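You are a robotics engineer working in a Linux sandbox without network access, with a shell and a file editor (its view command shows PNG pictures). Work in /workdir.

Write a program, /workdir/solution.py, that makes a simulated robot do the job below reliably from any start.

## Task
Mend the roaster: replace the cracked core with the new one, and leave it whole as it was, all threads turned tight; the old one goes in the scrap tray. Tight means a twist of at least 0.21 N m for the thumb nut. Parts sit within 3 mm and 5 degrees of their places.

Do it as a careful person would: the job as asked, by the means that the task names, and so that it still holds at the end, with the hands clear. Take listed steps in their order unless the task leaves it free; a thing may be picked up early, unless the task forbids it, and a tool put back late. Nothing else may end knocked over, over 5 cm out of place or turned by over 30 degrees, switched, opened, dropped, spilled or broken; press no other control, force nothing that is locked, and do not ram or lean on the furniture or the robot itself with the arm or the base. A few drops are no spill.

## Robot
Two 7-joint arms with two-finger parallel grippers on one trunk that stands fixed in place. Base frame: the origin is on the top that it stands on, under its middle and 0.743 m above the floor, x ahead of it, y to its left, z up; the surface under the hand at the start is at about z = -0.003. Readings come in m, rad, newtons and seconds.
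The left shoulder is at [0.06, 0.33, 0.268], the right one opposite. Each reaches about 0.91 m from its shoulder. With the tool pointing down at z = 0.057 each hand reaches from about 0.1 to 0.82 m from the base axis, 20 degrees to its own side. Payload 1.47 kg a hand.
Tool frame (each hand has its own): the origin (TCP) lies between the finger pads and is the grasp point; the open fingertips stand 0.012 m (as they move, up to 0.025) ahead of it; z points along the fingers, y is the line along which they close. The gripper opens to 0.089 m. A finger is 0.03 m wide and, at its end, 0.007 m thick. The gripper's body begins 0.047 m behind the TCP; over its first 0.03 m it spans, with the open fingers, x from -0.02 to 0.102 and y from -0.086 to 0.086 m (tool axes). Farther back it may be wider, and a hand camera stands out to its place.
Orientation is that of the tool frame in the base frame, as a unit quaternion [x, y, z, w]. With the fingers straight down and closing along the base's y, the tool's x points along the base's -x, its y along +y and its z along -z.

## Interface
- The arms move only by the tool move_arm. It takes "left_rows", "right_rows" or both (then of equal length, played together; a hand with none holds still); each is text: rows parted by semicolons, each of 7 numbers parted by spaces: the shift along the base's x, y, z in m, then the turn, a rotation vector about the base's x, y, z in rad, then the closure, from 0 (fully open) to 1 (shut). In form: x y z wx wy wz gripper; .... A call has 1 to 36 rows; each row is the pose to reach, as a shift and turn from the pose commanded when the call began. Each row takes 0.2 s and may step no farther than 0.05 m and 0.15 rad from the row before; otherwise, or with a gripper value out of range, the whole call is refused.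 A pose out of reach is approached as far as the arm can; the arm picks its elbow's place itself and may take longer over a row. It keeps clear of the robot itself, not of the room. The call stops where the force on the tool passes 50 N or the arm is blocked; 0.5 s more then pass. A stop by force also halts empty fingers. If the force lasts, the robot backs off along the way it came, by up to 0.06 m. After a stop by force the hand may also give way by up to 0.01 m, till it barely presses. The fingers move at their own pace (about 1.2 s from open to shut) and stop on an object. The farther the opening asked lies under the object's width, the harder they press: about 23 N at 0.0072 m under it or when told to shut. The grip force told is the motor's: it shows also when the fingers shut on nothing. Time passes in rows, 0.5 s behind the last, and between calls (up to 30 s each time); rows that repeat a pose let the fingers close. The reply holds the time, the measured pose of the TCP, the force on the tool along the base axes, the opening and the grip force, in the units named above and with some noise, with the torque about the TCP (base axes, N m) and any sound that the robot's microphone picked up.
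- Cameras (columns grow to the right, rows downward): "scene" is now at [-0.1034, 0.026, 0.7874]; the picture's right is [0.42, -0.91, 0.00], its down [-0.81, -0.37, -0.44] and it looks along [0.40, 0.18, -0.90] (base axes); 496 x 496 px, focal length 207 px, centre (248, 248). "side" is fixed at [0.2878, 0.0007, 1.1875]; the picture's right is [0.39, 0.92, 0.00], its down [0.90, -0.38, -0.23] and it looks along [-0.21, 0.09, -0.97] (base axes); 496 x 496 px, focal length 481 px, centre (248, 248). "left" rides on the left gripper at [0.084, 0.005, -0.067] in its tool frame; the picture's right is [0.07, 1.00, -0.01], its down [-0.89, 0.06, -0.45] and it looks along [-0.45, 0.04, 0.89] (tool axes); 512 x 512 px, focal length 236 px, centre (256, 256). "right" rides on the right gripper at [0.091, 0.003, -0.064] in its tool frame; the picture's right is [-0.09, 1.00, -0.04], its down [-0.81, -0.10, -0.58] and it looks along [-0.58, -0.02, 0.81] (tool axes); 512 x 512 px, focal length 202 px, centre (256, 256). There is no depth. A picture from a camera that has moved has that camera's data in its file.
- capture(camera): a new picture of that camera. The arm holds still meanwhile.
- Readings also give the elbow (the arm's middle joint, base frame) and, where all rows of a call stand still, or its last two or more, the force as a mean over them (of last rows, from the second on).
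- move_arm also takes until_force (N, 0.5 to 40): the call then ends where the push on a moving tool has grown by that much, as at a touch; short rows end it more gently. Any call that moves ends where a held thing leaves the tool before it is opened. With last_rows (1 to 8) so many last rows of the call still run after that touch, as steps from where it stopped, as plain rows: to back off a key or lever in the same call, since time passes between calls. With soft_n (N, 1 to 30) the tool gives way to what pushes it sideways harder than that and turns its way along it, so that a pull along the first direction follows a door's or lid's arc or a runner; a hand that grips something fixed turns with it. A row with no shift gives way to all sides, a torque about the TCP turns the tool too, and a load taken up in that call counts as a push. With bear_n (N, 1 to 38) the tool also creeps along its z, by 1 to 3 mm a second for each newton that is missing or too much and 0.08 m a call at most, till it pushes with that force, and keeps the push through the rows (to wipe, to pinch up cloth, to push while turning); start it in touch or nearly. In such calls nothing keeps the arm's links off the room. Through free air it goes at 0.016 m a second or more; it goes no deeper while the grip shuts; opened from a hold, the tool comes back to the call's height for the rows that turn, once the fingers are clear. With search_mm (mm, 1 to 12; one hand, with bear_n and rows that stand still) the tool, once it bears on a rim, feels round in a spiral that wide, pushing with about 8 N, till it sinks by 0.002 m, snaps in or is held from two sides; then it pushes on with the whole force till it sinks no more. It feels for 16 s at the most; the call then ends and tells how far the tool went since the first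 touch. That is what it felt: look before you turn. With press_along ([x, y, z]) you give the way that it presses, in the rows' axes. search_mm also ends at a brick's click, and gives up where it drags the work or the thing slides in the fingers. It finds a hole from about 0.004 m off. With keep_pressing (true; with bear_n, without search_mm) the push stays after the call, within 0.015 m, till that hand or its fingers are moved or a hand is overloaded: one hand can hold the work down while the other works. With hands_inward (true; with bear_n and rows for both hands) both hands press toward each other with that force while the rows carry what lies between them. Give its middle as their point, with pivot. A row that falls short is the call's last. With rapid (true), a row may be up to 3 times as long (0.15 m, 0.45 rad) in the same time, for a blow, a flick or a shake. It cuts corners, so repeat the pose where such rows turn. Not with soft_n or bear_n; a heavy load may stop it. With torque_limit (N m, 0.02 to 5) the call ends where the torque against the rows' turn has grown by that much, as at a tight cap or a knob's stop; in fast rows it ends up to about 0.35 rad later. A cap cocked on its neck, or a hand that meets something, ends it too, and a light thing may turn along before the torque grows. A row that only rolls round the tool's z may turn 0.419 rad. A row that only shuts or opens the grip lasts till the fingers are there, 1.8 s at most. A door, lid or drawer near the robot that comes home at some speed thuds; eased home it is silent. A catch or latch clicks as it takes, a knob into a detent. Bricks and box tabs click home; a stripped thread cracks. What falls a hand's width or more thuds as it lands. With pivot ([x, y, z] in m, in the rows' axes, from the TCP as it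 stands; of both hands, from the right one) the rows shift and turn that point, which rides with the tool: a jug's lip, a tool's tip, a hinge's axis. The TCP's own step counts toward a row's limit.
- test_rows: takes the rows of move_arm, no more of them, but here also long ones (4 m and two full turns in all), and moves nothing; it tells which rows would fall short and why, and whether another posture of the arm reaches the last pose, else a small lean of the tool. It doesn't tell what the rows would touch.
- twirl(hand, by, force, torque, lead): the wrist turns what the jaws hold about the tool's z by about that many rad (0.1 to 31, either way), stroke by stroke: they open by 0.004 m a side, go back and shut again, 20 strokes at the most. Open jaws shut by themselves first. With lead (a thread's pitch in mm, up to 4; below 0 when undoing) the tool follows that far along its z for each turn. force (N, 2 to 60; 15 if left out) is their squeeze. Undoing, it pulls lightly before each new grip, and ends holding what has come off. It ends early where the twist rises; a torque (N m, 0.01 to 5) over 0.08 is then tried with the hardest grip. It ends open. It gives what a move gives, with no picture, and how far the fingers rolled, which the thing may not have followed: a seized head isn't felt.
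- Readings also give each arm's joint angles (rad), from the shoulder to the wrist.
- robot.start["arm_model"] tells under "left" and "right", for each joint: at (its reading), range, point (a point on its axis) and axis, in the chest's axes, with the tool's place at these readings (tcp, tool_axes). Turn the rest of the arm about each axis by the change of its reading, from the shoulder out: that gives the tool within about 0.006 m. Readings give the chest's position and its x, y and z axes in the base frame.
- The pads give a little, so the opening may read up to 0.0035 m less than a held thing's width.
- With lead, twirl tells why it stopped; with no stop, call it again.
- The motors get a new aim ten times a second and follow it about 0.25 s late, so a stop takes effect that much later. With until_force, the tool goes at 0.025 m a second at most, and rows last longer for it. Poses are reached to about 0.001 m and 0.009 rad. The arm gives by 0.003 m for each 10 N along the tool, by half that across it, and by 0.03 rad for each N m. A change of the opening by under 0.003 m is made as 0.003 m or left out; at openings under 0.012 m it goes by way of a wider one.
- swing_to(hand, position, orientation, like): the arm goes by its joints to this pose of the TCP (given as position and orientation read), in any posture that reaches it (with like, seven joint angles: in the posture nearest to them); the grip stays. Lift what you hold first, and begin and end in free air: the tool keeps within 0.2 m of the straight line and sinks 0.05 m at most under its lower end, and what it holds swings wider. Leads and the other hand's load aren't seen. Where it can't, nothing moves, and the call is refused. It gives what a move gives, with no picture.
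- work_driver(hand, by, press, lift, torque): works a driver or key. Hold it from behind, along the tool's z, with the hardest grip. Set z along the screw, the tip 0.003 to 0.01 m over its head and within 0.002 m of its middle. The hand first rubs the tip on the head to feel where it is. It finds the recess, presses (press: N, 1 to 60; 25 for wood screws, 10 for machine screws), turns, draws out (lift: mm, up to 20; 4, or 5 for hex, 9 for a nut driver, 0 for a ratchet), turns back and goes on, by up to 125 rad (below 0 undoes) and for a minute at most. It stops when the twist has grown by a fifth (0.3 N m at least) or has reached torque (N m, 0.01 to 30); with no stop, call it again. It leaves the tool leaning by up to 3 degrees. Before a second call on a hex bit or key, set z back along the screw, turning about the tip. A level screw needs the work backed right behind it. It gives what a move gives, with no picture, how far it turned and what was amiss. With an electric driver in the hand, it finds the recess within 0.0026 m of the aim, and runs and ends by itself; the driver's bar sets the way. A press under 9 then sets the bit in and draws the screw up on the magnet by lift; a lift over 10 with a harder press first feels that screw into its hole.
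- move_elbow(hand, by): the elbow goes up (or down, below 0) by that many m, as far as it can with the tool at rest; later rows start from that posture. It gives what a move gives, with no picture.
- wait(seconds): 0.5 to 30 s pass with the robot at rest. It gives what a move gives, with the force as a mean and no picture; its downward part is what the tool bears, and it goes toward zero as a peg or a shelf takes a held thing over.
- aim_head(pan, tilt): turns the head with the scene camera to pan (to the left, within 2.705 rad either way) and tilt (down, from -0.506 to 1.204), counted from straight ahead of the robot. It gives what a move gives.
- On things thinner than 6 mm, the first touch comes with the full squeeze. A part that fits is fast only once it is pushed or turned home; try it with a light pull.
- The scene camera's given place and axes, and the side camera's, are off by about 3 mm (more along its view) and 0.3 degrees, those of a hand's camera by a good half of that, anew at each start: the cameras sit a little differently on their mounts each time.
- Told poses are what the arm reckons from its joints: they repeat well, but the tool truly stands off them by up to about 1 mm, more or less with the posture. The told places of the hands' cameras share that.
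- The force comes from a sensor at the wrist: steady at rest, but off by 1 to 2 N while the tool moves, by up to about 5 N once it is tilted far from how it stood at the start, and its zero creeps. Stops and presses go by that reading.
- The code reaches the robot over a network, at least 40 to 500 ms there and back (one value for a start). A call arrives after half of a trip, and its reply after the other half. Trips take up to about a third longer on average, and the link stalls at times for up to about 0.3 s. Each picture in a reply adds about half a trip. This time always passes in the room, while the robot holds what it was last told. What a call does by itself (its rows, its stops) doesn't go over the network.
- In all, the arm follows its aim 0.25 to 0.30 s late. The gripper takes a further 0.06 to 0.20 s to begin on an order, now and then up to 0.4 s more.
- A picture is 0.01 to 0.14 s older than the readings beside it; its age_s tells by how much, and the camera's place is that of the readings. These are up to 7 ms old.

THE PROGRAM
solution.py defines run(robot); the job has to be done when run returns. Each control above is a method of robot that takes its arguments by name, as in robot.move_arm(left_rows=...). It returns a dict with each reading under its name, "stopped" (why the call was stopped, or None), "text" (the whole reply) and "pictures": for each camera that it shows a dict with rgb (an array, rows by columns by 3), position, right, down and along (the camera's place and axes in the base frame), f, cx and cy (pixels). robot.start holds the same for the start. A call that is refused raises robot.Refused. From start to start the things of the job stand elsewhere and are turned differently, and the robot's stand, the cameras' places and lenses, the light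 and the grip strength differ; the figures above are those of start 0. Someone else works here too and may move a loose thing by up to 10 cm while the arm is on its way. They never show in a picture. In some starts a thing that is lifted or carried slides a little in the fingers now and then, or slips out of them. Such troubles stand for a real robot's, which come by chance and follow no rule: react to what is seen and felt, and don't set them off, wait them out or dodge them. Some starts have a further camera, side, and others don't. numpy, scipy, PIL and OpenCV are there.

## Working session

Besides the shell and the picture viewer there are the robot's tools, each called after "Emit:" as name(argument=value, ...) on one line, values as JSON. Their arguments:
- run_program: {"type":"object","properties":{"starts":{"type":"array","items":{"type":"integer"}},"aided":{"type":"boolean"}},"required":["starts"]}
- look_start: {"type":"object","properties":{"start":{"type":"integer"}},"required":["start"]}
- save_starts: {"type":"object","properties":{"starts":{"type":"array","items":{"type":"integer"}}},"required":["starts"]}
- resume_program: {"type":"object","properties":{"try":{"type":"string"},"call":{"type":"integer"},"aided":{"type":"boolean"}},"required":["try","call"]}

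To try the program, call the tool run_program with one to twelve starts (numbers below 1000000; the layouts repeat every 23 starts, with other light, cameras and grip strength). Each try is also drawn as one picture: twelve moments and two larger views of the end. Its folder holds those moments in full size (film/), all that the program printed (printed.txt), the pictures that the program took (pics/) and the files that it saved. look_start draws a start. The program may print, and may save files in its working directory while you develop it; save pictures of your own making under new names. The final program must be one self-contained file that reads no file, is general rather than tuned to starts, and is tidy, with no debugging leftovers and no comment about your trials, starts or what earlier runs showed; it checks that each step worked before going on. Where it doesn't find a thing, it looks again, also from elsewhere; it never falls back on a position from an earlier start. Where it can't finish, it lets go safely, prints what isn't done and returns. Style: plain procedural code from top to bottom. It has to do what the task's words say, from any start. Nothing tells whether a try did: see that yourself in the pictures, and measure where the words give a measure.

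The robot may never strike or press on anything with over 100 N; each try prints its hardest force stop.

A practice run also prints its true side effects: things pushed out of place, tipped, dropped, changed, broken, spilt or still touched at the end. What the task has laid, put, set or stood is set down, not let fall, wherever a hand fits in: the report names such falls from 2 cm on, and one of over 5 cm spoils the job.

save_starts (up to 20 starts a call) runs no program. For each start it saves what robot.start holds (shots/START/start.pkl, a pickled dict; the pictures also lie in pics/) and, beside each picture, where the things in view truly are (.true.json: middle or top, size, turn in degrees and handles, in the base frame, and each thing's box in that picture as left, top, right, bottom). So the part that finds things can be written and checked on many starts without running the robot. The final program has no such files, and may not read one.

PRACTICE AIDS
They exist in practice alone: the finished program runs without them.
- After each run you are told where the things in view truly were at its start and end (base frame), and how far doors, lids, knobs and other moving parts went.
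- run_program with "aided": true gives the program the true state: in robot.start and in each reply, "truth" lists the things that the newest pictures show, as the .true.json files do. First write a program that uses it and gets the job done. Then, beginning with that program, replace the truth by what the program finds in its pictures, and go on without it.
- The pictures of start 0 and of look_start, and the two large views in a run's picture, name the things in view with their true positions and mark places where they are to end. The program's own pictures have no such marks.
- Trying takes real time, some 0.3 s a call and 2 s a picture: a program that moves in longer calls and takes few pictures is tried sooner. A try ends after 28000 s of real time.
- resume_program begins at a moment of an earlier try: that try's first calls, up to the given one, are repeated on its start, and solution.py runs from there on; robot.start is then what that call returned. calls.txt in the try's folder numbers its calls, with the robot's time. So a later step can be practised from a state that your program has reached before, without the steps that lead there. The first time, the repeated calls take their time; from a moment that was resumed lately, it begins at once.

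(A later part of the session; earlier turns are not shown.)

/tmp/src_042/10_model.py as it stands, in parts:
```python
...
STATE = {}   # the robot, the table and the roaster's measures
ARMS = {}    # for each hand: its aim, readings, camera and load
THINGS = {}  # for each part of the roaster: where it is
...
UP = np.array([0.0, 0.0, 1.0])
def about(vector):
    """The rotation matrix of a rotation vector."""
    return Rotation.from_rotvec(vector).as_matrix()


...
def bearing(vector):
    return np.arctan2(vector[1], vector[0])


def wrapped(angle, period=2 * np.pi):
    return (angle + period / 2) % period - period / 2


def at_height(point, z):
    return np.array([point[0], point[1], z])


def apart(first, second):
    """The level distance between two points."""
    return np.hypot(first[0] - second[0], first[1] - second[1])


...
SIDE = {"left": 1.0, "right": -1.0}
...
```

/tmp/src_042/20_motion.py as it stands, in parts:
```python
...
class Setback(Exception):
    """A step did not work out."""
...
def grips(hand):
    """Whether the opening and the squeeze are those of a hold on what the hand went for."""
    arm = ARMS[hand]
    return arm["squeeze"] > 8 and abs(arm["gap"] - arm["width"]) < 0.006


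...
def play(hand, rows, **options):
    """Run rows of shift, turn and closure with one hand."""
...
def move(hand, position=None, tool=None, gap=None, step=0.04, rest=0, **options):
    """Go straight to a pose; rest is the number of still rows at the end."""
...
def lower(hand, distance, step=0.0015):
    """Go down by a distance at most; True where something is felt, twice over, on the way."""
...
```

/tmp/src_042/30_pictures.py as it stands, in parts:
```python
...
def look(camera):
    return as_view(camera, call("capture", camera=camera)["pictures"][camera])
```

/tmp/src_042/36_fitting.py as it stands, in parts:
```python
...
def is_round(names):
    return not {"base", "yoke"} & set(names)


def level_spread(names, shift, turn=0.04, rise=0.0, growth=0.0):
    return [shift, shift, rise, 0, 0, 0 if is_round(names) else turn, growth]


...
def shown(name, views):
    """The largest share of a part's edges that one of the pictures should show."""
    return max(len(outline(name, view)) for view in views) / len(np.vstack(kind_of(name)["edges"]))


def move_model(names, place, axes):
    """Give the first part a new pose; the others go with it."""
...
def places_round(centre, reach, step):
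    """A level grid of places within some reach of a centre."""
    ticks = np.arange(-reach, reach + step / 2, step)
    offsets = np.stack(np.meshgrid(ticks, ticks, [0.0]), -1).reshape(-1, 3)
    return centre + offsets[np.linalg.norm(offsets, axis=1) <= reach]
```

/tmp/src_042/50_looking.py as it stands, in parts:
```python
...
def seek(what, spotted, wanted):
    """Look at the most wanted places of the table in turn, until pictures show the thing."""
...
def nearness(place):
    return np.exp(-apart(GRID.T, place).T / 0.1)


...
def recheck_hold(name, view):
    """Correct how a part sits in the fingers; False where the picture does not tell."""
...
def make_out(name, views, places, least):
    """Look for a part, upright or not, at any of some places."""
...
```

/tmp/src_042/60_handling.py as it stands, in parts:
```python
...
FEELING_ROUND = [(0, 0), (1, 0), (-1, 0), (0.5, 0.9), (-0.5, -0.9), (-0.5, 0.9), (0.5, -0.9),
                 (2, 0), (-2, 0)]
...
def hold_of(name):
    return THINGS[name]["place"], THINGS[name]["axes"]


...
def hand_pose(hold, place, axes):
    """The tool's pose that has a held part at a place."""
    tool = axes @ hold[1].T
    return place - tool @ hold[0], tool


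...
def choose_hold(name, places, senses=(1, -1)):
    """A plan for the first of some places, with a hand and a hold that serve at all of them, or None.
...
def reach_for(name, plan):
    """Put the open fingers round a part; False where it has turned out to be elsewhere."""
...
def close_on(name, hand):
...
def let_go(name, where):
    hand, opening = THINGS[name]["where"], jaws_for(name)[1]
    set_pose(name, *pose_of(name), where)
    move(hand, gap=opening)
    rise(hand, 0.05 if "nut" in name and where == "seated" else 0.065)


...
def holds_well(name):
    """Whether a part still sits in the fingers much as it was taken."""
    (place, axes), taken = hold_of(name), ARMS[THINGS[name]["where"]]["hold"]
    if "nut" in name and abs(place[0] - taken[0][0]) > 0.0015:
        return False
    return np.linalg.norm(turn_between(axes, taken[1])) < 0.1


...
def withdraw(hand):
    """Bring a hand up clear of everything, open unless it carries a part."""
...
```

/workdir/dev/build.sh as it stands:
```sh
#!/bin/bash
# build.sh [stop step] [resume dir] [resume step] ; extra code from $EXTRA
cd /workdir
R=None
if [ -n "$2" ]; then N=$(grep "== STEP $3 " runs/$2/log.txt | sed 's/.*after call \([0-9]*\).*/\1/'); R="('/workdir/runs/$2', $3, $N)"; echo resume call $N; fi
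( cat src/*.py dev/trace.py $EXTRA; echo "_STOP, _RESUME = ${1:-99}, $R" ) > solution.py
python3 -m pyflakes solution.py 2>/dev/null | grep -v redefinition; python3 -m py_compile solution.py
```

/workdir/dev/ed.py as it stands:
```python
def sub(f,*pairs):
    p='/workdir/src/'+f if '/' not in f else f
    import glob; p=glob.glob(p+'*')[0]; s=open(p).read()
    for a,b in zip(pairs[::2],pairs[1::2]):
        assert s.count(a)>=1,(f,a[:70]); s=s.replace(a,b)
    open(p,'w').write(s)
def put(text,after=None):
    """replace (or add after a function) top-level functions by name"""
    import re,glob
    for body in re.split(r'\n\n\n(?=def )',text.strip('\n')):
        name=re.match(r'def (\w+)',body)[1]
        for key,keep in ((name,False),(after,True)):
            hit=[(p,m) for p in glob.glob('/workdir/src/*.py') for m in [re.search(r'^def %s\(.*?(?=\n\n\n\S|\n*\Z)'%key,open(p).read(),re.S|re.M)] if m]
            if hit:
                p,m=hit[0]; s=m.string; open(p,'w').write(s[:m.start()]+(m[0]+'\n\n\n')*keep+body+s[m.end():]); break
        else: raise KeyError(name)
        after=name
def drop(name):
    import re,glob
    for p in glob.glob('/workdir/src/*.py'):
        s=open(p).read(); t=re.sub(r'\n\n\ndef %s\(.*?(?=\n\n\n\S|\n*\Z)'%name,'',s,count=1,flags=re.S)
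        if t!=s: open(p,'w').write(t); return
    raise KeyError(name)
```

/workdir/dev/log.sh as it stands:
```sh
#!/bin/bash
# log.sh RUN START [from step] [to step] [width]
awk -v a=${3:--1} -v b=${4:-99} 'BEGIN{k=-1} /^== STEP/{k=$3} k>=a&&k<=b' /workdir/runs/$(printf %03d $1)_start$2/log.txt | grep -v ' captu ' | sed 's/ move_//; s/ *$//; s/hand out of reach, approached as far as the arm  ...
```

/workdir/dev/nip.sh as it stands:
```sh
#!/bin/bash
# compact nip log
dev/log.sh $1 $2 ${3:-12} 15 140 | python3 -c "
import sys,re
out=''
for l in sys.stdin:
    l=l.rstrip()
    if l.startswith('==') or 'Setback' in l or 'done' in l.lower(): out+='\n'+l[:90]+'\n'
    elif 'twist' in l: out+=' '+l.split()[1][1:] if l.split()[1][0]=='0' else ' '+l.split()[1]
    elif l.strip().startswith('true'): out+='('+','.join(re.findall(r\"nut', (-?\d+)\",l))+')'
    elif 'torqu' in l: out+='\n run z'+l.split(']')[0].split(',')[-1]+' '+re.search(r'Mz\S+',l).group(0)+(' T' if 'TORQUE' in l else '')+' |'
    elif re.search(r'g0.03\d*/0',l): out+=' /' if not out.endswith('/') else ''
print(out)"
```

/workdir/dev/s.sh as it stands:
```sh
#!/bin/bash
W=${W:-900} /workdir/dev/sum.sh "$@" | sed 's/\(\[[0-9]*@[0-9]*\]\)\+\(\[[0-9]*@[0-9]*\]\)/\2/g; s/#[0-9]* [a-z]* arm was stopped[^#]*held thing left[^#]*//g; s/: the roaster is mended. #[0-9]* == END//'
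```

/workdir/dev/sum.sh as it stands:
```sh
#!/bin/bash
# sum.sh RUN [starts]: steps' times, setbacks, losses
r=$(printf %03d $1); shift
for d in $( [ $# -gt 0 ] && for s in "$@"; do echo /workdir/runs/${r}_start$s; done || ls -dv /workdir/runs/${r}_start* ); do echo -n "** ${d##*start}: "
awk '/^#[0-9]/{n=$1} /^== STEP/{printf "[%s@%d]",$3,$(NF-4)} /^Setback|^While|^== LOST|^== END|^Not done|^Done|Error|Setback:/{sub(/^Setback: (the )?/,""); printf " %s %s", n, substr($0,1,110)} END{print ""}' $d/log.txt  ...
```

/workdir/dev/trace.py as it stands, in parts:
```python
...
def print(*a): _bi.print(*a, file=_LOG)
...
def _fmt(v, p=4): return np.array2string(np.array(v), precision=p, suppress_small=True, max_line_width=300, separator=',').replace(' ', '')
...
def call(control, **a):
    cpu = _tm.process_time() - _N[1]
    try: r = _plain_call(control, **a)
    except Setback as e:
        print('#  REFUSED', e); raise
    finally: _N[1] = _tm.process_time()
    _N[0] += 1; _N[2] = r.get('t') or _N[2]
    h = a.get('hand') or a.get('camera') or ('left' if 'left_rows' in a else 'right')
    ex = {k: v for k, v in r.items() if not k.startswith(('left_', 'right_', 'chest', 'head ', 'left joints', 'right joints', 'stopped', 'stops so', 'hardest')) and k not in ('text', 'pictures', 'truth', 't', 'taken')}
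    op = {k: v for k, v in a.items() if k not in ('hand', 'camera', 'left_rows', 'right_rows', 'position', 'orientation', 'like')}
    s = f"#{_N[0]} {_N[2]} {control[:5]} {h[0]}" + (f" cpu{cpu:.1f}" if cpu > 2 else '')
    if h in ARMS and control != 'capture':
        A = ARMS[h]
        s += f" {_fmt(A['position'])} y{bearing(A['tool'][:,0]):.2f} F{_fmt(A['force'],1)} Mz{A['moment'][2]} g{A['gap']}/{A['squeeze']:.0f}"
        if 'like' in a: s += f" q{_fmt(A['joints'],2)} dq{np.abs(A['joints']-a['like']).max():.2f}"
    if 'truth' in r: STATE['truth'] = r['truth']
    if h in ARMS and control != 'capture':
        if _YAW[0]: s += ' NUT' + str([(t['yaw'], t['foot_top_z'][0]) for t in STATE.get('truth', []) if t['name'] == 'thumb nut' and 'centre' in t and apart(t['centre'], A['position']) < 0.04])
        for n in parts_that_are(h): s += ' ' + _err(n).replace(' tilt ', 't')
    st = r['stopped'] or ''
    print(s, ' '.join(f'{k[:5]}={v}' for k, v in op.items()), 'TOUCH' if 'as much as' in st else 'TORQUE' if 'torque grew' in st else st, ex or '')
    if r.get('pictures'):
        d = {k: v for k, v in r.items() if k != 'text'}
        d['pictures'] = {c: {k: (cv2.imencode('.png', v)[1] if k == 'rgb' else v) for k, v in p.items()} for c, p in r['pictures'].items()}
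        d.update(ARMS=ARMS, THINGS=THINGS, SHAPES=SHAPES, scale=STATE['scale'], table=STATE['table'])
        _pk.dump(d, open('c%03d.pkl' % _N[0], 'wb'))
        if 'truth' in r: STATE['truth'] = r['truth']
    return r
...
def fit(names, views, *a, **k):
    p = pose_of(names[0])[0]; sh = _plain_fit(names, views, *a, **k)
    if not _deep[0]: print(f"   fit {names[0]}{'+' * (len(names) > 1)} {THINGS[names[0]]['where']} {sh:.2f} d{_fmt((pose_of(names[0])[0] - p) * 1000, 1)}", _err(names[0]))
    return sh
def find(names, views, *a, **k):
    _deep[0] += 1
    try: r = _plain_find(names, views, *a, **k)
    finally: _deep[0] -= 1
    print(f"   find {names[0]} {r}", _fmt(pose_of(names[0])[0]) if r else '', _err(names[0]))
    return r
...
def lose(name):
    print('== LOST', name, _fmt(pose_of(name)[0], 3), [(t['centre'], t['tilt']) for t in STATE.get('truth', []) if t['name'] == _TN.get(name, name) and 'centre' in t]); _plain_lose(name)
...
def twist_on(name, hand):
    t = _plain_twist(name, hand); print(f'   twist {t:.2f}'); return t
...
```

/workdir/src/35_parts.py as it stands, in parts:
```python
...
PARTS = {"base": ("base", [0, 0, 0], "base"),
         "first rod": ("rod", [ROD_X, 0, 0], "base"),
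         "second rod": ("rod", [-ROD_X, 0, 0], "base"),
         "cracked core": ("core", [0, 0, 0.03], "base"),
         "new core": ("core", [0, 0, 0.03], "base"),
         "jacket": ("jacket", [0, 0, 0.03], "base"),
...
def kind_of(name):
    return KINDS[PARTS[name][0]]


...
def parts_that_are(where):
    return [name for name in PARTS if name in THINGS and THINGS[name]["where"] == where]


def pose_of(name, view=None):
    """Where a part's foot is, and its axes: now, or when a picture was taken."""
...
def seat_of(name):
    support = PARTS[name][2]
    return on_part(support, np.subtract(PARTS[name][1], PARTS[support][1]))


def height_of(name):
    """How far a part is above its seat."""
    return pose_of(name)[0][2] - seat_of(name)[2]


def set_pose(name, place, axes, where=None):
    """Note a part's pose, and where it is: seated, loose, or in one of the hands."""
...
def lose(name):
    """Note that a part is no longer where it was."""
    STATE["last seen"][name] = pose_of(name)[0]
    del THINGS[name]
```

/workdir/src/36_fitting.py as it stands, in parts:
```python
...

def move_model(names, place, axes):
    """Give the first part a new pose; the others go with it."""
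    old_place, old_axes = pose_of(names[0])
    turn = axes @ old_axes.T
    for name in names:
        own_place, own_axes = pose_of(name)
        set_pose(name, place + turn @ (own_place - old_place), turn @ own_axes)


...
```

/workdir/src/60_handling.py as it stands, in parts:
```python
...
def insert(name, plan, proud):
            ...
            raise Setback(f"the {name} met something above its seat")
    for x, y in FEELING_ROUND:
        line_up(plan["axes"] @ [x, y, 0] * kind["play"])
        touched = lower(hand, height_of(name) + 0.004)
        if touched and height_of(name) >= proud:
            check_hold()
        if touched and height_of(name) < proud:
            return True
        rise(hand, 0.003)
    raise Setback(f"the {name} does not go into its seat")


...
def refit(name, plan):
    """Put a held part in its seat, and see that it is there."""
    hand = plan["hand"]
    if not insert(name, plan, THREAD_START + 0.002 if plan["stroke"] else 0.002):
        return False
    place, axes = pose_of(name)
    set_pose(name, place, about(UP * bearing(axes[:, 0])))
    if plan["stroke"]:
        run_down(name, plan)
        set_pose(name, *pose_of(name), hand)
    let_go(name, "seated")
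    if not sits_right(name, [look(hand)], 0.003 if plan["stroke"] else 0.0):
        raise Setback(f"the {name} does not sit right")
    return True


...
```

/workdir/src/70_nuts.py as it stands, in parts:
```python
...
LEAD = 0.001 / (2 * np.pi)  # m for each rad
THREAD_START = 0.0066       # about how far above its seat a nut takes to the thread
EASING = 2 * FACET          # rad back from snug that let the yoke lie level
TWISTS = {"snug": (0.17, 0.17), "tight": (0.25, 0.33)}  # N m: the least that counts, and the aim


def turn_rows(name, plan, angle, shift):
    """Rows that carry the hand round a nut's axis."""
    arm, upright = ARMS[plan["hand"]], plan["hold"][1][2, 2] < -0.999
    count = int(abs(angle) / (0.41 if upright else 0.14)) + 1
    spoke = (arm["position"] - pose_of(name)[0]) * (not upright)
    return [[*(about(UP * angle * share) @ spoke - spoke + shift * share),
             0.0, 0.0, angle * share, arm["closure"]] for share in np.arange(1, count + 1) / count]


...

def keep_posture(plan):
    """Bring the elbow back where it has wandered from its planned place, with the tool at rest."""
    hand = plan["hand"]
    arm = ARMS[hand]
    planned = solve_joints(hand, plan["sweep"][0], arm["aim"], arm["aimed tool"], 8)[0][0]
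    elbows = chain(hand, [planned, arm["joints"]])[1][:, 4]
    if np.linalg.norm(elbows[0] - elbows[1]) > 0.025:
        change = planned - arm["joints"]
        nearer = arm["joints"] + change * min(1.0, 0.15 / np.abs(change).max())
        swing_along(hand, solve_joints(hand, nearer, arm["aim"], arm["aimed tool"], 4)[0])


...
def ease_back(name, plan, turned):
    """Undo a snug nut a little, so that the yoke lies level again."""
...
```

```bash
cd /workdir && python3 - <<'E'
exec(open('dev/ed.py').read())
put('''
def shift_model(names, shift):
    move_model(names, pose_of(names[0])[0] + shift, pose_of(names[0])[1])
''','move_model')
put('''
def seated_but(name):
    return [other for other in parts_that_are("seated") if other != name]
''','parts_that_are')
put('''
def fit_roaster(names, views):
    """Correct the pose of the roaster, which may have slid on the table; True where it is seen."""
    shift_model(names, UP * (STATE["table"] - pose_of("base")[0][2]))
    share = fit(names, views, level_spread(names, 0.0015, 0.012, 0.0007), least=0.55)
    if share < 0.7:
        wider = fit(names, views, level_spread(names, 0.006, 0.07), least=max(share + 0.08, 0.55))
        share = wider if wider >= share + 0.08 else share
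    return share >= 0.55


def recheck_roaster(views):
    """Correct the roaster's pose, and seek it where need be; True where it has stayed put."""
    seated, before = parts_that_are("seated"), pose_of("base")[0]
    if fit_roaster(seated, views):
        return apart(before, pose_of("base")[0]) < 0.006
    places = places_round(before, 0.13, 0.004)
    if not find(seated, views[-1:], places):
        seek("roaster", lambda others: find(seated, others, places), nearness(before))
    return False
''','survey')
sub('50','''    del THINGS[name]
    if not make_out(name, views, nearest''','''    del THINGS[name]
    if apart(middle, pose_of("base")[0]) < 0.1:
        fit_roaster(parts_that_are("seated"), views)
    if not make_out(name, views, nearest''')
put('''
def insert(name, plan):
    """Line a held part up with its seat and lower it in, feeling round where it rests on a rim.

    A nut is first stood off-centre on its rod, to feel how high the rod ends.
    """
    hand, kind = plan["hand"], kind_of(name)
    views, entry, proud = [], STATE["scale"] * kind["entry"], 0.003

    def line_up(offset=0.0):
        place = at_height(seat_of(name) + offset, pose_of(name)[0][2])
        axes = plan["axes"] if is_round([name]) else pose_of("base")[1]
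        move(hand, *hand_pose(hold_of(name), place, axes))

    def check_hold():
        views.append(look(hand))
        if not (recheck_hold(name, views[-1]) and holds_well(name)):
            raise Setback(f"the {name} has slid in the fingers")

    for next_height in (entry + 0.022, entry + 0.004):
        check_hold()
        if not recheck_roaster(views):
            withdraw(hand)
            return False
        support = [PARTS[name][2]]
        fit(support, views, level_spread(support, 0.0007, 0.01), least=0.6)
        line_up()
        if lower(hand, height_of(name) - next_height, 0.005):
            raise Setback(f"the {name} met something above its seat")
    if "nut" in name:
        line_up(0.004 * ARMS[hand]["tool"][:, 1])
        if not lower(hand, 0.008):
            raise Setback(f"the {name} does not meet its rod")
        sight = pose_of(name)[0] - views[-1]["position"]
        shift_model(seated_but(name), sight / sight[2] * (height_of(name) - entry))
        rise(hand, 0.002)
        proud = entry - 0.0022
    for x, y in FEELING_ROUND:
        line_up(plan["axes"] @ [x, y, 0] * kind["play"])
        touched = lower(hand, height_of(name) + 0.004)
        if touched and height_of(name) >= proud and "nut" not in name:
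            check_hold()
        if touched and height_of(name) < proud:
            return True
        rise(hand, max(entry - height_of(name), 0.0) * ("nut" in name) + 0.003)
    raise Setback(f"the {name} does not go into its seat")


def sits_right(name, views, proud=0.0):
    """Whether pictures show a part in its seat, or so much above it."""
    fit_roaster(seated_but(name), views)
    if fit([name], views, level_spread([name], 0.0015, 0.01, 0.002)) < 0.55:
        lose(name)
        return False
    miss = pose_of(name)[0] - seat_of(name)
    return np.linalg.norm(miss - UP * np.clip(miss[2], 0.0, proud)) < 0.003
''')
sub('60','insert(name, plan, THREAD_START + 0.002 if plan["stroke"] else 0.002)','insert(name, plan)',
 '''rise(hand, max(entry - height_of(name), 0.0) * ("nut" in name) + 0.003)''','rise(hand, 0.003)')
put('''
def side_push(hand):
    """The level force with which a gripped nut pushes the hand."""
    return at_height(ARMS[hand]["force"] - ARMS[hand]["idle force"], 0.0)


def turn_nut(name, plan, angle, press=0.0, **options):
    """Turn a gripped nut along its thread; gives how far the hand went, and whether it was stopped.

    The hand gives way to a push from the side, which would drag the roaster.
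    """
    hand, push = plan["hand"], side_push(plan["hand"])
    before, rolled = bearing(ARMS[hand]["tool"][:, 0]), ARMS[hand]["joints"][6]
    shift = UP * (LEAD * angle - press) + GIVE * (push - push / max(np.linalg.norm(push), 1.0))
    reply = play(hand, turn_rows(name, plan, angle, shift), **options)
    if not grips(hand):
        raise Setback(f"the fingers have slipped off the {name}")
    rolled = SIDE[hand] * (ARMS[hand]["joints"][6] - rolled)
    turned = rolled + wrapped(bearing(ARMS[hand]["tool"][:, 0]) - before - rolled)
    place, axes = pose_of(name)
    set_pose(name, place + UP * LEAD * turned, about(UP * turned) @ axes)
    return turned, bool(reply["stopped"])
''','turn_rows')
put('''
def recheck_nut(name, views):
    """Correct the place of a nut on its rod, and the roaster's where that has gone along."""
    rise = 0.0003 if len(views) == 1 else 0.001
    if (fit([name], views, level_spread([name], 0.0006, rise=rise), least=0.75) < 0.75
            and fit([name], views, level_spread([name], 0.002, rise=0.001), least=0.6) < 0.45
            and shown(name, views) > 0.6):
        raise Setback(f"the {name} is no longer between the fingers")
    if apart(pose_of(name)[0], seat_of(name)) > 0.0025:
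        shift_model(seated_but(name), at_height(pose_of(name)[0] - seat_of(name), 0.0))


def grip_anew(name, plan, turned):
    """Open, go back by what has been turned since the stroke's beginning, and shut again.

    After a stroke that ran off-centre, the nut is looked at from both of its ends.
    """
    hand = plan["hand"]
    off_centre = np.linalg.norm(side_push(hand)) > 2.5 and np.cos(turned) < 0.9

    def miss():
        return hand_pose(plan["hold"], pose_of(name)[0], plan["axes"])[0] - ARMS[hand]["aim"]

    move(hand, gap=ARMS[hand]["gap"] + 0.009)
    views = [look(hand)] if off_centre else []
    play(hand, turn_rows(name, plan, -turned, miss() - turn_rows(name, plan, -turned, 0.0)[-1][:3]))
    keep_posture(plan)
    set_pose(name, pose_of(name)[0], plan["axes"])
    recheck_nut(name, views + [look(hand)])
    if np.linalg.norm(miss()) > 0.0006:
        move(hand, ARMS[hand]["aim"] + miss())
    close_on(name, hand)
''','keep_posture')
put('''
def nip_up(name, plan, aim):
    """Turn a nut on in small steps till the twist reaches an aim; gives the turn and the twists felt."""
    turned, twists = 0.0, np.zeros(0)
    while turned > max(plan["stroke"], -1.1):
        turned += turn_nut(name, plan, -0.05)[0]
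        twists = np.r_[twists, twist_on(name, plan["hand"])]
        if np.sum(twists >= aim) > 1 or len(twists) > 5 and twists.max() < 0.12:
            break
    return turned, twists


def tighten(name, goal):
    """Turn a nut that is on its thread tight; or till it bears on the yoke, and a little back."""
    plan = choose_hold(name, ["seated"], [-1])
    if not plan:
        raise Setback(f"no hand can get at the {name}")
    hand, (least, aim), felt = plan["hand"], TWISTS[goal], np.zeros(2)
    if not reach_for(name, plan):
        return False
    close_on(name, hand)
    stiff = name in STATE["tight"]
    for _ in range(6 + int(-40 / plan["stroke"])):
        if stiff:
            turned, twists = nip_up(name, plan, aim)
            felt, stiff = np.sort(np.r_[felt, twists]), twists.max() > 0.18
        else:
            turned, stiff = turn_nut(name, plan, plan["stroke"], torque_limit=0.16)
            stiff = stiff or height_of(name) < -0.0005
        if felt[-2] >= least or np.sum(felt > 0.16) > 30:
            break
        grip_anew(name, plan, turned)
    if felt[-2] >= least and goal == "snug":
        ease_back(name, plan, turned)
    set_pose(name, *pose_of(name), hand)
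    let_go(name, "seated")
    if not (sits_right(name, [look(hand)]) and felt[-2] >= least):
        raise Setback(f"the {name} does not come {goal} on the yoke")
    if goal == "tight":
        STATE["tight"].add(name)
    return True
''')
sub('70','''EASING =''','''GIVE = 0.00025              # m that the hand gives way for each N beyond the first
EASING =''','"tight": (0.25, 0.33)','"tight": (0.24, 0.33)','''    rise = 0.0003 if len(views) == 1 else 0.001
    if (fit([name], views, level_spread([name], 0.0006, rise=rise), least=0.75) < 0.75''','''    close = level_spread([name], 0.0006, rise=0.001 if views[1:] else 0.0003)
    if (fit([name], views, close, least=0.75) < 0.75''')
E
cat >> dev/trace.py <<'E'
_plain_insert, _plain_sits, _plain_shift = insert, sits_right, shift_model
def insert(name, plan):
    r = _plain_insert(name, plan); print(f"   inserted {name} {r} h{1000*height_of(name):.1f} entry {1000*STATE['scale']*kind_of(name)['entry']:.1f}"); return r
def sits_right(name, *a):
    r = _plain_sits(name, *a); print(f"   sits {name} {r}", _fmt((pose_of(name)[0] - seat_of(name)) * 1000, 1) if name in THINGS else ''); return r
def shift_model(names, shift):
    if np.abs(shift[:2]).max() > 0: print('   shift', _fmt(shift * 1000, 1))
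    _plain_shift(names, shift)
E
for r in runs/0{3[3-9],4[0-9]}_*; do grep -h "held thing left\|has left the\|has slid" $r/log.txt 2>/dev/null | grep Setback | cut -c1-60 | sed "s|^|$r |"; done | head -20; dev/build.sh 99 043_start43 10
```

```text
runs/033_start2 Setback: the first nut has left the right hand.
runs/033_start5 Setback: the first nut has left the right hand.
runs/036_start0 Setback: the left arm was stopped in row 5 (left hand): the 
runs/039_start31 Setback: the left arm was stopped (left hand): the held thin
runs/039_start31 Setback: the right arm was stopped in row 5 (right hand): th
runs/039_start33 Setback: the left arm was stopped in row 9 (left hand): the 
runs/043_start43 Setback: the right arm was stopped in row 4 (right hand): th
resume call 390
```

Emit:
resume_program(try="043_start43", call=390, aided=true)

```text
start 43: the program ran to its end; ended at 1078 s after 392 calls; force stops 0; side effects: none; picture: runs/044_start43/film.png
truly, at the start (base frame, m): roaster base middle [0.18, 0.146, 0.085], turned -85.0 degrees; new core middle [0.137, 0.46, 0.058], turned -90.0 degrees; roaster jacket middle [0.185, 0.147, 0.104], turned -85.0 degrees; clamp yoke middle [0.185, 0.147, 0.156], turned -85.0 degrees; roaster lid middle [0.185, 0.147, 0.19], turned -85.0 degrees; thumb nut middle [0.179, 0.216, 0.168], turned -85.0 degrees; thumb nut middle [0.191, 0.078, 0.168], turned -85.0 degrees; scrap tray top [0.203, -0.19, 0.003], turned -101.0 degrees; leaflet middle [0.494, 0.109, 0.136], turned -105.0 degrees
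truly, at the end (base frame, m): roaster base middle [0.18, 0.147, 0.085], turned -86.0 degrees; new core middle [0.185, 0.147, 0.086], turned -175.0 degrees; roaster jacket middle [0.186, 0.147, 0.104], turned -63.0 degrees; clamp yoke middle [0.186, 0.147, 0.156], turned -86.0 degrees; roaster lid middle [0.185, 0.148, 0.19], turned -108.0 degrees; thumb nut middle [0.18, 0.216, 0.168], turned -63.0 degrees; thumb nut middle [0.191, 0.078, 0.168], turned 28.0 degrees; cracked core middle [0.207, -0.19, 0.062], turned -143.0 degrees; scrap tray top [0.203, -0.19, 0.003], turned -101.0 degrees; scrap tray middle [0.203, -0.19, 0.015], turned -101.0 degrees; leaflet middle [0.494, 0.109, 0.136], turned -105.0 degrees
```

```bash
cd /workdir && dev/s.sh 44; grep "shift\|inserted\|sits\|fit base" runs/044_start43/log.txt | cut -c1-90 | head -24; python3 dev/nipstat.py 44; dev/nip.sh 44 43 | grep -v '^ /$' | grep -v '^$' | sed 's/after call.*//' | cut -c1-150; dev/build.sh
```

```text
** 43: [15@1028] #780 Not done [] #782 == END t 1078.4
   fit base+ seated 0.64 d[0.3,0.3,0.7] true [0.18, 0.146] -85.0 z1.2
   fit base+ seated 0.64 d[0.,0.,0.] true [0.18, 0.146] -85.0 z1.2
   fit base+ seated 0.66 d[-0.1,-0.1,0.9] true [0.18, 0.146] -85.0 z1.4
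   fit base+ seated 0.66 d[0.,0.,0.] true [0.18, 0.146] -85.0 z1.4
   shift [0.4,0.3,-0.7]
   inserted first nut True h5.5 entry 9.8
   fit base+ seated 0.66 d[-0.,-0.5,0.8] true [0.18, 0.146] -85.0 z1.3
   fit base+ seated 0.65 d[0.,0.,0.] true [0.18, 0.146] -85.0 z1.3
   sits first nut True [-0.4,0.1,0.1]
   fit base+ seated 0.80 d[-0.8,0.1,0.6] true [0.18, 0.146] -85.0 z1.1
   fit base+ seated 0.76 d[0.1,-0.,0.7] true [0.18, 0.146] -85.0 z1.2
   shift [-0.2,-0.1,-0.3]
   inserted second nut True h5.1 entry 9.8
   fit base+ seated 0.75 d[-0.4,0.9,0.3] true [0.18, 0.147] -85.0 z0.8
   sits second nut True [0.1,0.,-0.5]
   fit base+ seated 0.79 d[-0.1,-0.1,0.6] true [0.18, 0.147] -85.0 z1.1
   fit base+ seated 0.76 d[0.,0.,0.7] true [0.18, 0.147] -85.0 z1.1
   fit base+ seated 0.77 d[0.2,0.2,0.6] true [0.18, 0.147] -85.0 z1.1
   sits second nut True [-0.1,-0.,-1.6]
   fit base+ seated 0.74 d[0.7,-0.2,1.] true [0.18, 0.147] -85.0 z1.5
   fit base+ seated 0.71 d[-0.1,-0.1,1.1] true [0.18, 0.147] -85.0 z1.6
   fit base+ seated 0.78 d[-0.2,-0.6,0.9] true [0.18, 0.147] -85.0 z1.4
   sits first nut True [-0.5,0.6,-1.]
   fit base+ seated 0.79 d[-0.5,0.9,0.8] true [0.18, 0.147] -85.0 z1.3
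044_start43 moved 1/-1 endF 2.6 | L0.0 N28 0.31 F0,-0,-0 | L0.0 N28 0.30 F-0,-1,-0 | L0.0 N28 0.28 F-0,1,0 |
== STEP 12 second nut snug 
 run z0.189 Mz0.03 | / .02 .03 .02 .02 .01 .02 /
 run z0.1882 Mz0.04 | / .01 -0.02 -0.00 .02 .01 .01 /
 run z0.1877 Mz-0.19 T | / .10 .15 .18 .19 /
== STEP 13 first nut tight 
 run z0.1889 Mz0.04 | / .03 .03 .04 .04 .04 .03 /
 run z0.1892 Mz-0.12 T | / .09 .07 .01 .12 .17 .18 .25 .19 .30 .23 .26 .31 .20 .20 .17 .13 .11 .08 .04 .09 .17 .27 .33 /
== STEP 14 second nut tight 
 run z0.1883 Mz-0.09 T | / .21 .31 .24 .23 .17 .17 .13 .06 .04 .02 .14 .24 .34 .25 .19 .20 .16 .11 .07 .08 .11 .14 .18 /
== STEP 15 first nut tight 
 / .13 .09 .07 -0.01 .12 .17 .31 .22 .18 .16 .13 .11 .09 .06 .02 .15 .20 .30 .21 .21 .19 .13 .12 /
Not done []
== END t 1078.4
```

Emit:
run_program(starts=[47,65,52,54,56,57,58,60,67,59,51,63], aided=true)

```text
start 47: the program ran to its end; ended at 1505 s after 1208 calls; force stops 0; side effects: none; picture: runs/045_start47/film.png
truly, at the start (base frame, m): roaster base middle [0.039, 0.17, 0.079], turned 88.0 degrees; new core middle [0.091, -0.233, 0.051], turned 100.0 degrees; roaster jacket middle [0.034, 0.17, 0.097], turned 88.0 degrees; clamp yoke middle [0.034, 0.17, 0.149], turned 88.0 degrees; roaster lid middle [0.034, 0.17, 0.184], turned 88.0 degrees; thumb nut middle [0.032, 0.101, 0.162], turned 88.0 degrees; thumb nut middle [0.036, 0.239, 0.162], turned 88.0 degrees; scrap tray top [0.032, 0.492, -0.003], turned 96.0 degrees
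truly, at the end (base frame, m): roaster base middle [0.04, 0.172, 0.079], turned 89.0 degrees; new core middle [0.034, 0.173, 0.079], turned -29.0 degrees; roaster jacket middle [0.034, 0.171, 0.097], turned 89.0 degrees; clamp yoke middle [0.034, 0.172, 0.149], turned 89.0 degrees; roaster lid middle [0.034, 0.17, 0.184], turned -97.0 degrees; thumb nut middle [0.15, 0.065, 0.0], turned -168.0 degrees; thumb nut middle [0.036, 0.242, 0.163], turned 7.0 degrees; cracked core middle [0.01, 0.494, 0.055], turned -96.0 degrees; scrap tray top [0.032, 0.492, -0.003], turned 96.0 degrees; leaflet middle [-0.296, 0.069, 0.129], turned 85.0 degrees; scrap tray middle [0.032, 0.492, 0.008], turned 96.0 degrees; wire basket middle [-0.321, -0.332, 0.055], turned 74.0 degrees

start 65: the program ran to its end; ended at 919 s after 558 calls; force stops 0; side effects: none; picture: runs/045_start65/film.png
truly, at the start (base frame, m): roaster base middle [0.185, -0.119, 0.081], turned -107.0 degrees; new core middle [0.039, 0.171, 0.053], turned -131.0 degrees; roaster jacket middle [0.19, -0.121, 0.1], turned -107.0 degrees; clamp yoke middle [0.19, -0.121, 0.153], turned -107.0 degrees; roaster lid middle [0.19, -0.121, 0.188], turned -107.0 degrees; thumb nut middle [0.21, -0.053, 0.166], turned -107.0 degrees; thumb nut middle [0.17, -0.188, 0.166], turned -107.0 degrees; scrap tray top [0.156, -0.528, -0.002], turned -75.0 degrees; leaflet middle [0.467, -0.215, 0.129], turned -78.0 degrees
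truly, at the end (base frame, m): roaster base middle [0.185, -0.12, 0.081], turned -106.0 degrees; new core middle [0.191, -0.121, 0.082], turned -140.0 degrees; roaster jacket middle [0.191, -0.121, 0.1], turned -84.0 degrees; clamp yoke middle [0.19, -0.121, 0.153], turned -106.0 degrees; roaster lid middle [0.192, -0.12, 0.188], turned -104.0 degrees; thumb nut middle [0.21, -0.054, 0.167], turned 2.0 degrees; thumb nut middle [0.26, 0.065, 0.001], turned 135.0 degrees; scrap tray top [0.156, -0.528, -0.002], turned -75.0 degrees; wire basket middle [0.477, 0.273, 0.053], turned -88.0 degrees; leaflet middle [0.467, -0.215, 0.129], turned -78.0 degrees

start 52: the program ran to its end; ended at 781 s after 357 calls; force stops 0; side effects: none; picture: runs/045_start52/film.png
truly, at the start (base frame, m): roaster base middle [0.189, 0.13, 0.079], turned -83.0 degrees; new core middle [0.179, 0.522, 0.051], turned -91.0 degrees; roaster jacket middle [0.195, 0.131, 0.098], turned -83.0 degrees; clamp yoke middle [0.195, 0.131, 0.151], turned -83.0 degrees; roaster lid middle [0.195, 0.131, 0.186], turned -83.0 degrees; thumb nut middle [0.186, 0.201, 0.163], turned -83.0 degrees; thumb nut middle [0.204, 0.061, 0.163], turned -83.0 degrees; scrap tray top [0.178, -0.165, -0.005], turned -98.0 degrees; leaflet middle [0.51, 0.136, 0.125], turned -102.0 degrees; wire basket middle [0.545, 0.638, 0.047], turned -89.0 degrees
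truly, at the end (base frame, m): roaster base middle [0.189, 0.13, 0.079], turned -82.0 degrees; new core middle [0.195, 0.131, 0.079], turned -107.0 degrees; roaster jacket middle [0.588, -0.043, 0.05], turned -14.0 degrees; clamp yoke middle [0.304, 0.39, -0.003], turned -45.0 degrees; roaster lid middle [0.394, 0.521, 0.009], turned -15.0 degrees; thumb nut middle [0.35, 0.26, -0.001], turned 179.0 degrees; thumb nut middle [0.3, -0.01, -0.001], turned 105.0 degrees; cracked core middle [0.178, -0.162, 0.055], turned 151.0 degrees; scrap tray top [0.178, -0.165, -0.005], turned -98.0 degrees; leaflet middle [0.513, 0.15, 0.125], turned -100.0 degrees

start 54: the program ran to its end; ended at 1009 s after 677 calls; force stops 0; side effects: none; picture: runs/045_start54/film.png
truly, at the start (base frame, m): roaster base middle [0.173, 0.16, 0.082], turned -99.0 degrees; new core middle [0.273, 0.468, 0.054], turned -72.0 degrees; roaster jacket middle [0.179, 0.159, 0.101], turned -99.0 degrees; clamp yoke middle [0.179, 0.159, 0.155], turned -99.0 degrees; roaster lid middle [0.179, 0.159, 0.191], turned -99.0 degrees; thumb nut middle [0.19, 0.23, 0.168], turned -99.0 degrees; thumb nut middle [0.168, 0.089, 0.168], turned -99.0 degrees; scrap tray top [0.134, -0.18, -0.003], turned -117.0 degrees; leaflet middle [0.392, 0.021, 0.126], turned -100.0 degrees
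truly, at the end (base frame, m): roaster base middle [0.173, 0.16, 0.082], turned -99.0 degrees; new core middle [0.179, 0.16, 0.083], turned -179.0 degrees; roaster jacket middle [0.179, 0.159, 0.101], turned -101.0 degrees; clamp yoke middle [0.179, 0.159, 0.155], turned -99.0 degrees; roaster lid middle [0.179, 0.16, 0.191], turned -121.0 degrees; thumb nut middle [0.189, 0.23, 0.169], turned -83.0 degrees; thumb nut middle [0.205, -0.024, 0.001], turned 132.0 degrees; cracked core middle [0.138, -0.183, 0.058], turned 158.0 degrees; scrap tray top [0.134, -0.18, -0.003], turned -117.0 degrees; leaflet middle [0.392, 0.021, 0.126], turned -100.0 degrees; scrap tray middle [0.134, -0.18, 0.009], turned -117.0 degrees

start 56: the program ran to its end; ended at 850 s after 542 calls; force stops 0; side effects: none; picture: runs/045_start56/film.png
truly, at the start (base frame, m): roaster base middle [0.224, 0.136, 0.093], turned -75.0 degrees; new core middle [0.177, 0.573, 0.063], turned -95.0 degrees; roaster jacket middle [0.23, 0.138, 0.113], turned -75.0 degrees; clamp yoke middle [0.23, 0.138, 0.169], turned -75.0 degrees; roaster lid middle [0.23, 0.138, 0.207], turned -75.0 degrees; thumb nut middle [0.211, 0.211, 0.183], turned -75.0 degrees; thumb nut middle [0.249, 0.065, 0.183], turned -75.0 degrees; scrap tray top [0.174, -0.168, 0.003], turned -109.0 degrees; leaflet middle [0.502, 0.209, 0.122], turned -104.0 degrees; scrap tray middle [0.174, -0.168, 0.015], turned -109.0 degrees
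truly, at the end (base frame, m): roaster base middle [0.224, 0.136, 0.093], turned -75.0 degrees; new core middle [0.231, 0.138, 0.093], turned -169.0 degrees; roaster jacket middle [0.23, 0.138, 0.113], turned -56.0 degrees; clamp yoke middle [0.23, 0.137, 0.169], turned -74.0 degrees; roaster lid middle [0.229, 0.137, 0.207], turned -10.0 degrees; thumb nut middle [0.319, 0.314, 0.007], turned 2.0 degrees; thumb nut middle [0.25, 0.065, 0.184], turned -171.0 degrees; cracked core middle [0.18, -0.177, 0.067], turned -153.0 degrees; scrap tray top [0.174, -0.168, 0.003], turned -109.0 degrees; leaflet middle [0.502, 0.209, 0.122], turned -104.0 degrees; scrap tray middle [0.174, -0.168, 0.015], turned -109.0 degrees; wire basket middle [0.592, 0.559, 0.056], turned -98.0 degrees

start 57: the program ran to its end; ended at 1051 s after 677 calls; force stops 0; side effects: none; picture: runs/045_start57/film.png
truly, at the start (base frame, m): roaster base middle [0.168, -0.117, 0.087], turned -81.0 degrees; new core middle [0.02, 0.17, 0.056], turned -105.0 degrees; roaster jacket middle [0.174, -0.116, 0.108], turned -81.0 degrees; clamp yoke middle [0.174, -0.116, 0.165], turned -81.0 degrees; roaster lid middle [0.174, -0.116, 0.203], turned -81.0 degrees; thumb nut middle [0.162, -0.04, 0.179], turned -81.0 degrees; thumb nut middle [0.186, -0.192, 0.179], turned -81.0 degrees; leaflet middle [0.451, -0.188, 0.131], turned -102.0 degrees; wire basket middle [0.485, 0.259, 0.054], turned -118.0 degrees
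truly, at the end (base frame, m): roaster base middle [0.167, -0.117, 0.087], turned -81.0 degrees; new core middle [0.173, -0.116, 0.087], turned -163.0 degrees; roaster jacket middle [0.174, -0.116, 0.108], turned -56.0 degrees; clamp yoke middle [0.174, -0.117, 0.165], turned -81.0 degrees; roaster lid middle [0.175, -0.117, 0.203], turned 122.0 degrees; thumb nut middle [0.276, 0.056, 0.0], turned -98.0 degrees; thumb nut middle [0.185, -0.192, 0.18], turned 96.0 degrees; leaflet middle [0.451, -0.188, 0.131], turned -102.0 degrees; wire basket middle [0.485, 0.259, 0.054], turned -118.0 degrees

start 58: the program ran to its end; ended at 881 s after 568 calls; force stops 0; side effects: none; picture: runs/045_start58/film.png
truly, at the start (base frame, m): roaster base middle [0.201, -0.105, 0.093], turned -60.0 degrees; new core middle [0.092, 0.145, 0.061], turned -135.0 degrees; roaster jacket middle [0.206, -0.102, 0.114], turned -60.0 degrees; clamp yoke middle [0.206, -0.102, 0.174], turned -60.0 degrees; roaster lid middle [0.206, -0.102, 0.214], turned -60.0 degrees; thumb nut middle [0.167, -0.033, 0.188], turned -60.0 degrees; thumb nut middle [0.246, -0.171, 0.188], turned -60.0 degrees; scrap tray top [0.14, -0.494, -0.002], turned -91.0 degrees; leaflet middle [0.484, -0.097, 0.131], turned -85.0 degrees
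truly, at the end (base frame, m): roaster base middle [0.201, -0.105, 0.093], turned -60.0 degrees; new core middle [0.207, -0.102, 0.093], turned 143.0 degrees; roaster jacket middle [0.208, -0.102, 0.114], turned -60.0 degrees; clamp yoke middle [0.207, -0.103, 0.174], turned -60.0 degrees; roaster lid middle [0.209, -0.103, 0.214], turned -60.0 degrees; thumb nut middle [0.255, 0.091, 0.002], turned -175.0 degrees; thumb nut middle [0.246, -0.172, 0.189], turned 114.0 degrees; cracked core middle [0.14, -0.495, 0.065], turned 46.0 degrees; scrap tray top [0.14, -0.494, -0.002], turned -91.0 degrees; leaflet middle [0.484, -0.097, 0.131], turned -85.0 degrees; wire basket middle [0.513, 0.306, 0.056], turned -145.0 degrees

start 60: the program ran to its end; ended at 1043 s after 653 calls; force stops 0; side effects: none; picture: runs/045_start60/film.png
truly, at the start (base frame, m): roaster base middle [0.227, -0.127, 0.093], turned -65.0 degrees; new core middle [0.114, 0.192, 0.062], turned -125.0 degrees; roaster jacket middle [0.232, -0.125, 0.113], turned -65.0 degrees; clamp yoke middle [0.232, -0.125, 0.17], turned -65.0 degrees; roaster lid middle [0.232, -0.125, 0.208], turned -65.0 degrees; thumb nut middle [0.2, -0.056, 0.184], turned -65.0 degrees; thumb nut middle [0.265, -0.193, 0.184], turned -65.0 degrees; scrap tray top [0.18, -0.532, 0.002], turned -72.0 degrees; leaflet middle [0.483, -0.16, 0.13], turned -95.0 degrees; scrap tray middle [0.18, -0.532, 0.012], turned -72.0 degrees
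truly, at the end (base frame, m): roaster base middle [0.227, -0.127, 0.093], turned -65.0 degrees; new core middle [0.232, -0.125, 0.093], turned -137.0 degrees; roaster jacket middle [0.232, -0.124, 0.113], turned -17.0 degrees; clamp yoke middle [0.233, -0.124, 0.17], turned 116.0 degrees; roaster lid middle [0.231, -0.125, 0.208], turned 141.0 degrees; thumb nut middle [0.311, 0.176, 0.006], turned 172.0 degrees; thumb nut middle [0.265, -0.193, 0.185], turned 102.0 degrees; cracked core middle [0.18, -0.529, 0.066], turned -108.0 degrees; wire basket middle [0.471, 0.296, 0.055], turned -86.0 degrees; leaflet middle [0.483, -0.16, 0.13], turned -95.0 degrees

start 67: the program ran to its end; ended at 1415 s after 1031 calls; force stops 0; side effects: none; picture: runs/045_start67/film.png
truly, at the start (base frame, m): roaster base middle [0.104, -0.157, 0.085], turned 84.0 degrees; new core middle [0.135, -0.451, 0.058], turned 118.0 degrees; roaster jacket middle [0.098, -0.156, 0.104], turned 84.0 degrees; clamp yoke middle [0.098, -0.156, 0.156], turned 84.0 degrees; roaster lid middle [0.098, -0.156, 0.191], turned 84.0 degrees; thumb nut middle [0.091, -0.226, 0.169], turned 84.0 degrees; thumb nut middle [0.105, -0.087, 0.169], turned 84.0 degrees; scrap tray top [0.058, 0.184, 0.003], turned 99.0 degrees
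truly, at the end (base frame, m): roaster base middle [0.103, -0.158, 0.085], turned 86.0 degrees; new core middle [0.096, -0.158, 0.086], turned -139.0 degrees; roaster jacket middle [0.097, -0.158, 0.104], turned 126.0 degrees; clamp yoke middle [0.097, -0.158, 0.156], turned 86.0 degrees; roaster lid middle [0.096, -0.159, 0.191], turned 18.0 degrees; thumb nut middle [-0.126, 0.106, 0.006], turned -120.0 degrees; thumb nut middle [0.102, -0.089, 0.17], turned 20.0 degrees; cracked core middle [0.066, 0.157, 0.061], turned 91.0 degrees; scrap tray top [0.058, 0.184, 0.003], turned 99.0 degrees; scrap tray middle [0.058, 0.184, 0.013], turned 99.0 degrees; leaflet middle [-0.247, -0.189, 0.138], turned 78.0 degrees

start 59: the program ran to its end; ended at 1085 s after 650 calls; force stops 0; side effects: none; picture: runs/045_start59/film.png
truly, at the start (base frame, m): roaster base middle [0.172, -0.162, 0.091], turned -107.0 degrees; new core middle [0.004, 0.176, 0.06], turned -44.0 degrees; roaster jacket middle [0.178, -0.164, 0.112], turned -107.0 degrees; clamp yoke middle [0.178, -0.164, 0.17], turned -107.0 degrees; roaster lid middle [0.178, -0.164, 0.209], turned -107.0 degrees; thumb nut middle [0.2, -0.09, 0.184], turned -107.0 degrees; thumb nut middle [0.156, -0.238, 0.184], turned -107.0 degrees; scrap tray top [0.126, -0.533, -0.001], turned -89.0 degrees; leaflet middle [0.444, -0.108, 0.123], turned -101.0 degrees
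truly, at the end (base frame, m): roaster base middle [0.172, -0.162, 0.091], turned -107.0 degrees; new core middle [0.179, -0.165, 0.092], turned -34.0 degrees; roaster jacket middle [0.179, -0.165, 0.112], turned -129.0 degrees; clamp yoke middle [0.179, -0.165, 0.17], turned -106.0 degrees; roaster lid middle [0.18, -0.165, 0.209], turned 96.0 degrees; thumb nut middle [0.2, -0.09, 0.185], turned 49.0 degrees; thumb nut middle [0.225, 0.101, 0.003], turned 155.0 degrees; cracked core middle [0.152, -0.536, 0.064], turned -82.0 degrees; scrap tray top [0.126, -0.533, -0.001], turned -89.0 degrees; leaflet middle [0.444, -0.108, 0.123], turned -101.0 degrees; wire basket middle [0.501, 0.251, 0.05], turned -106.0 degrees; scrap tray middle [0.126, -0.533, 0.009], turned -89.0 degrees

start 51: the program ran to its end; ended at 1062 s after 637 calls; force stops 0; side effects: none; picture: runs/045_start51/film.png
truly, at the start (base frame, m): roaster base middle [0.113, -0.139, 0.081], turned -86.0 degrees; new core middle [0.167, 0.149, 0.054], turned -41.0 degrees; roaster jacket middle [0.118, -0.139, 0.1], turned -86.0 degrees; clamp yoke middle [0.118, -0.139, 0.153], turned -86.0 degrees; roaster lid middle [0.118, -0.139, 0.187], turned -86.0 degrees; thumb nut middle [0.113, -0.069, 0.165], turned -86.0 degrees; thumb nut middle [0.123, -0.208, 0.165], turned -86.0 degrees; scrap tray top [0.252, -0.493, -0.001], turned -80.0 degrees; leaflet middle [0.515, -0.052, 0.129], turned -79.0 degrees; scrap tray middle [0.252, -0.493, 0.01], turned -80.0 degrees
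truly, at the end (base frame, m): roaster base middle [0.113, -0.14, 0.081], turned -86.0 degrees; new core middle [0.118, -0.139, 0.082], turned 0.0 degrees; roaster jacket middle [0.119, -0.139, 0.1], turned -108.0 degrees; clamp yoke middle [0.118, -0.14, 0.153], turned -86.0 degrees; roaster lid middle [0.12, -0.14, 0.187], turned -40.0 degrees; thumb nut middle [0.312, -0.201, 0.002], turned 154.0 degrees; thumb nut middle [0.123, -0.209, 0.166], turned -103.0 degrees; cracked core middle [0.272, -0.497, 0.058], turned 157.0 degrees; scrap tray top [0.252, -0.493, -0.001], turned -80.0 degrees; leaflet middle [0.515, -0.052, 0.129], turned -79.0 degrees; scrap tray middle [0.252, -0.493, 0.01], turned -80.0 degrees

start 63: the program ran to its end; ended at 1412 s after 1034 calls; force stops 0; side effects: none; picture: runs/045_start63/film.png
truly, at the start (base frame, m): roaster base middle [0.108, -0.156, 0.079], turned -106.0 degrees; new core middle [0.152, 0.2, 0.051], turned -59.0 degrees; roaster jacket middle [0.114, -0.158, 0.098], turned -106.0 degrees; clamp yoke middle [0.114, -0.158, 0.151], turned -106.0 degrees; roaster lid middle [0.114, -0.158, 0.185], turned -106.0 degrees; thumb nut middle [0.133, -0.091, 0.163], turned -106.0 degrees; thumb nut middle [0.095, -0.225, 0.163], turned -106.0 degrees; scrap tray top [0.038, -0.561, -0.004], turned -85.0 degrees; leaflet middle [0.363, -0.212, 0.12], turned -107.0 degrees
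truly, at the end (base frame, m): roaster base middle [0.107, -0.155, 0.079], turned -107.0 degrees; new core middle [0.113, -0.157, 0.08], turned 154.0 degrees; roaster jacket middle [0.113, -0.156, 0.098], turned -17.0 degrees; clamp yoke middle [0.112, -0.157, 0.151], turned -107.0 degrees; roaster lid middle [0.112, -0.157, 0.185], turned -85.0 degrees; thumb nut middle [0.133, -0.09, 0.164], turned 24.0 degrees; thumb nut middle [0.151, 0.04, 0.0], turned -33.0 degrees; cracked core middle [0.04, -0.563, 0.055], turned 106.0 degrees; scrap tray top [0.038, -0.561, -0.004], turned -85.0 degrees; leaflet middle [0.363, -0.212, 0.12], turned -107.0 degrees; wire basket middle [0.46, 0.145, 0.048], turned -83.0 degrees
```

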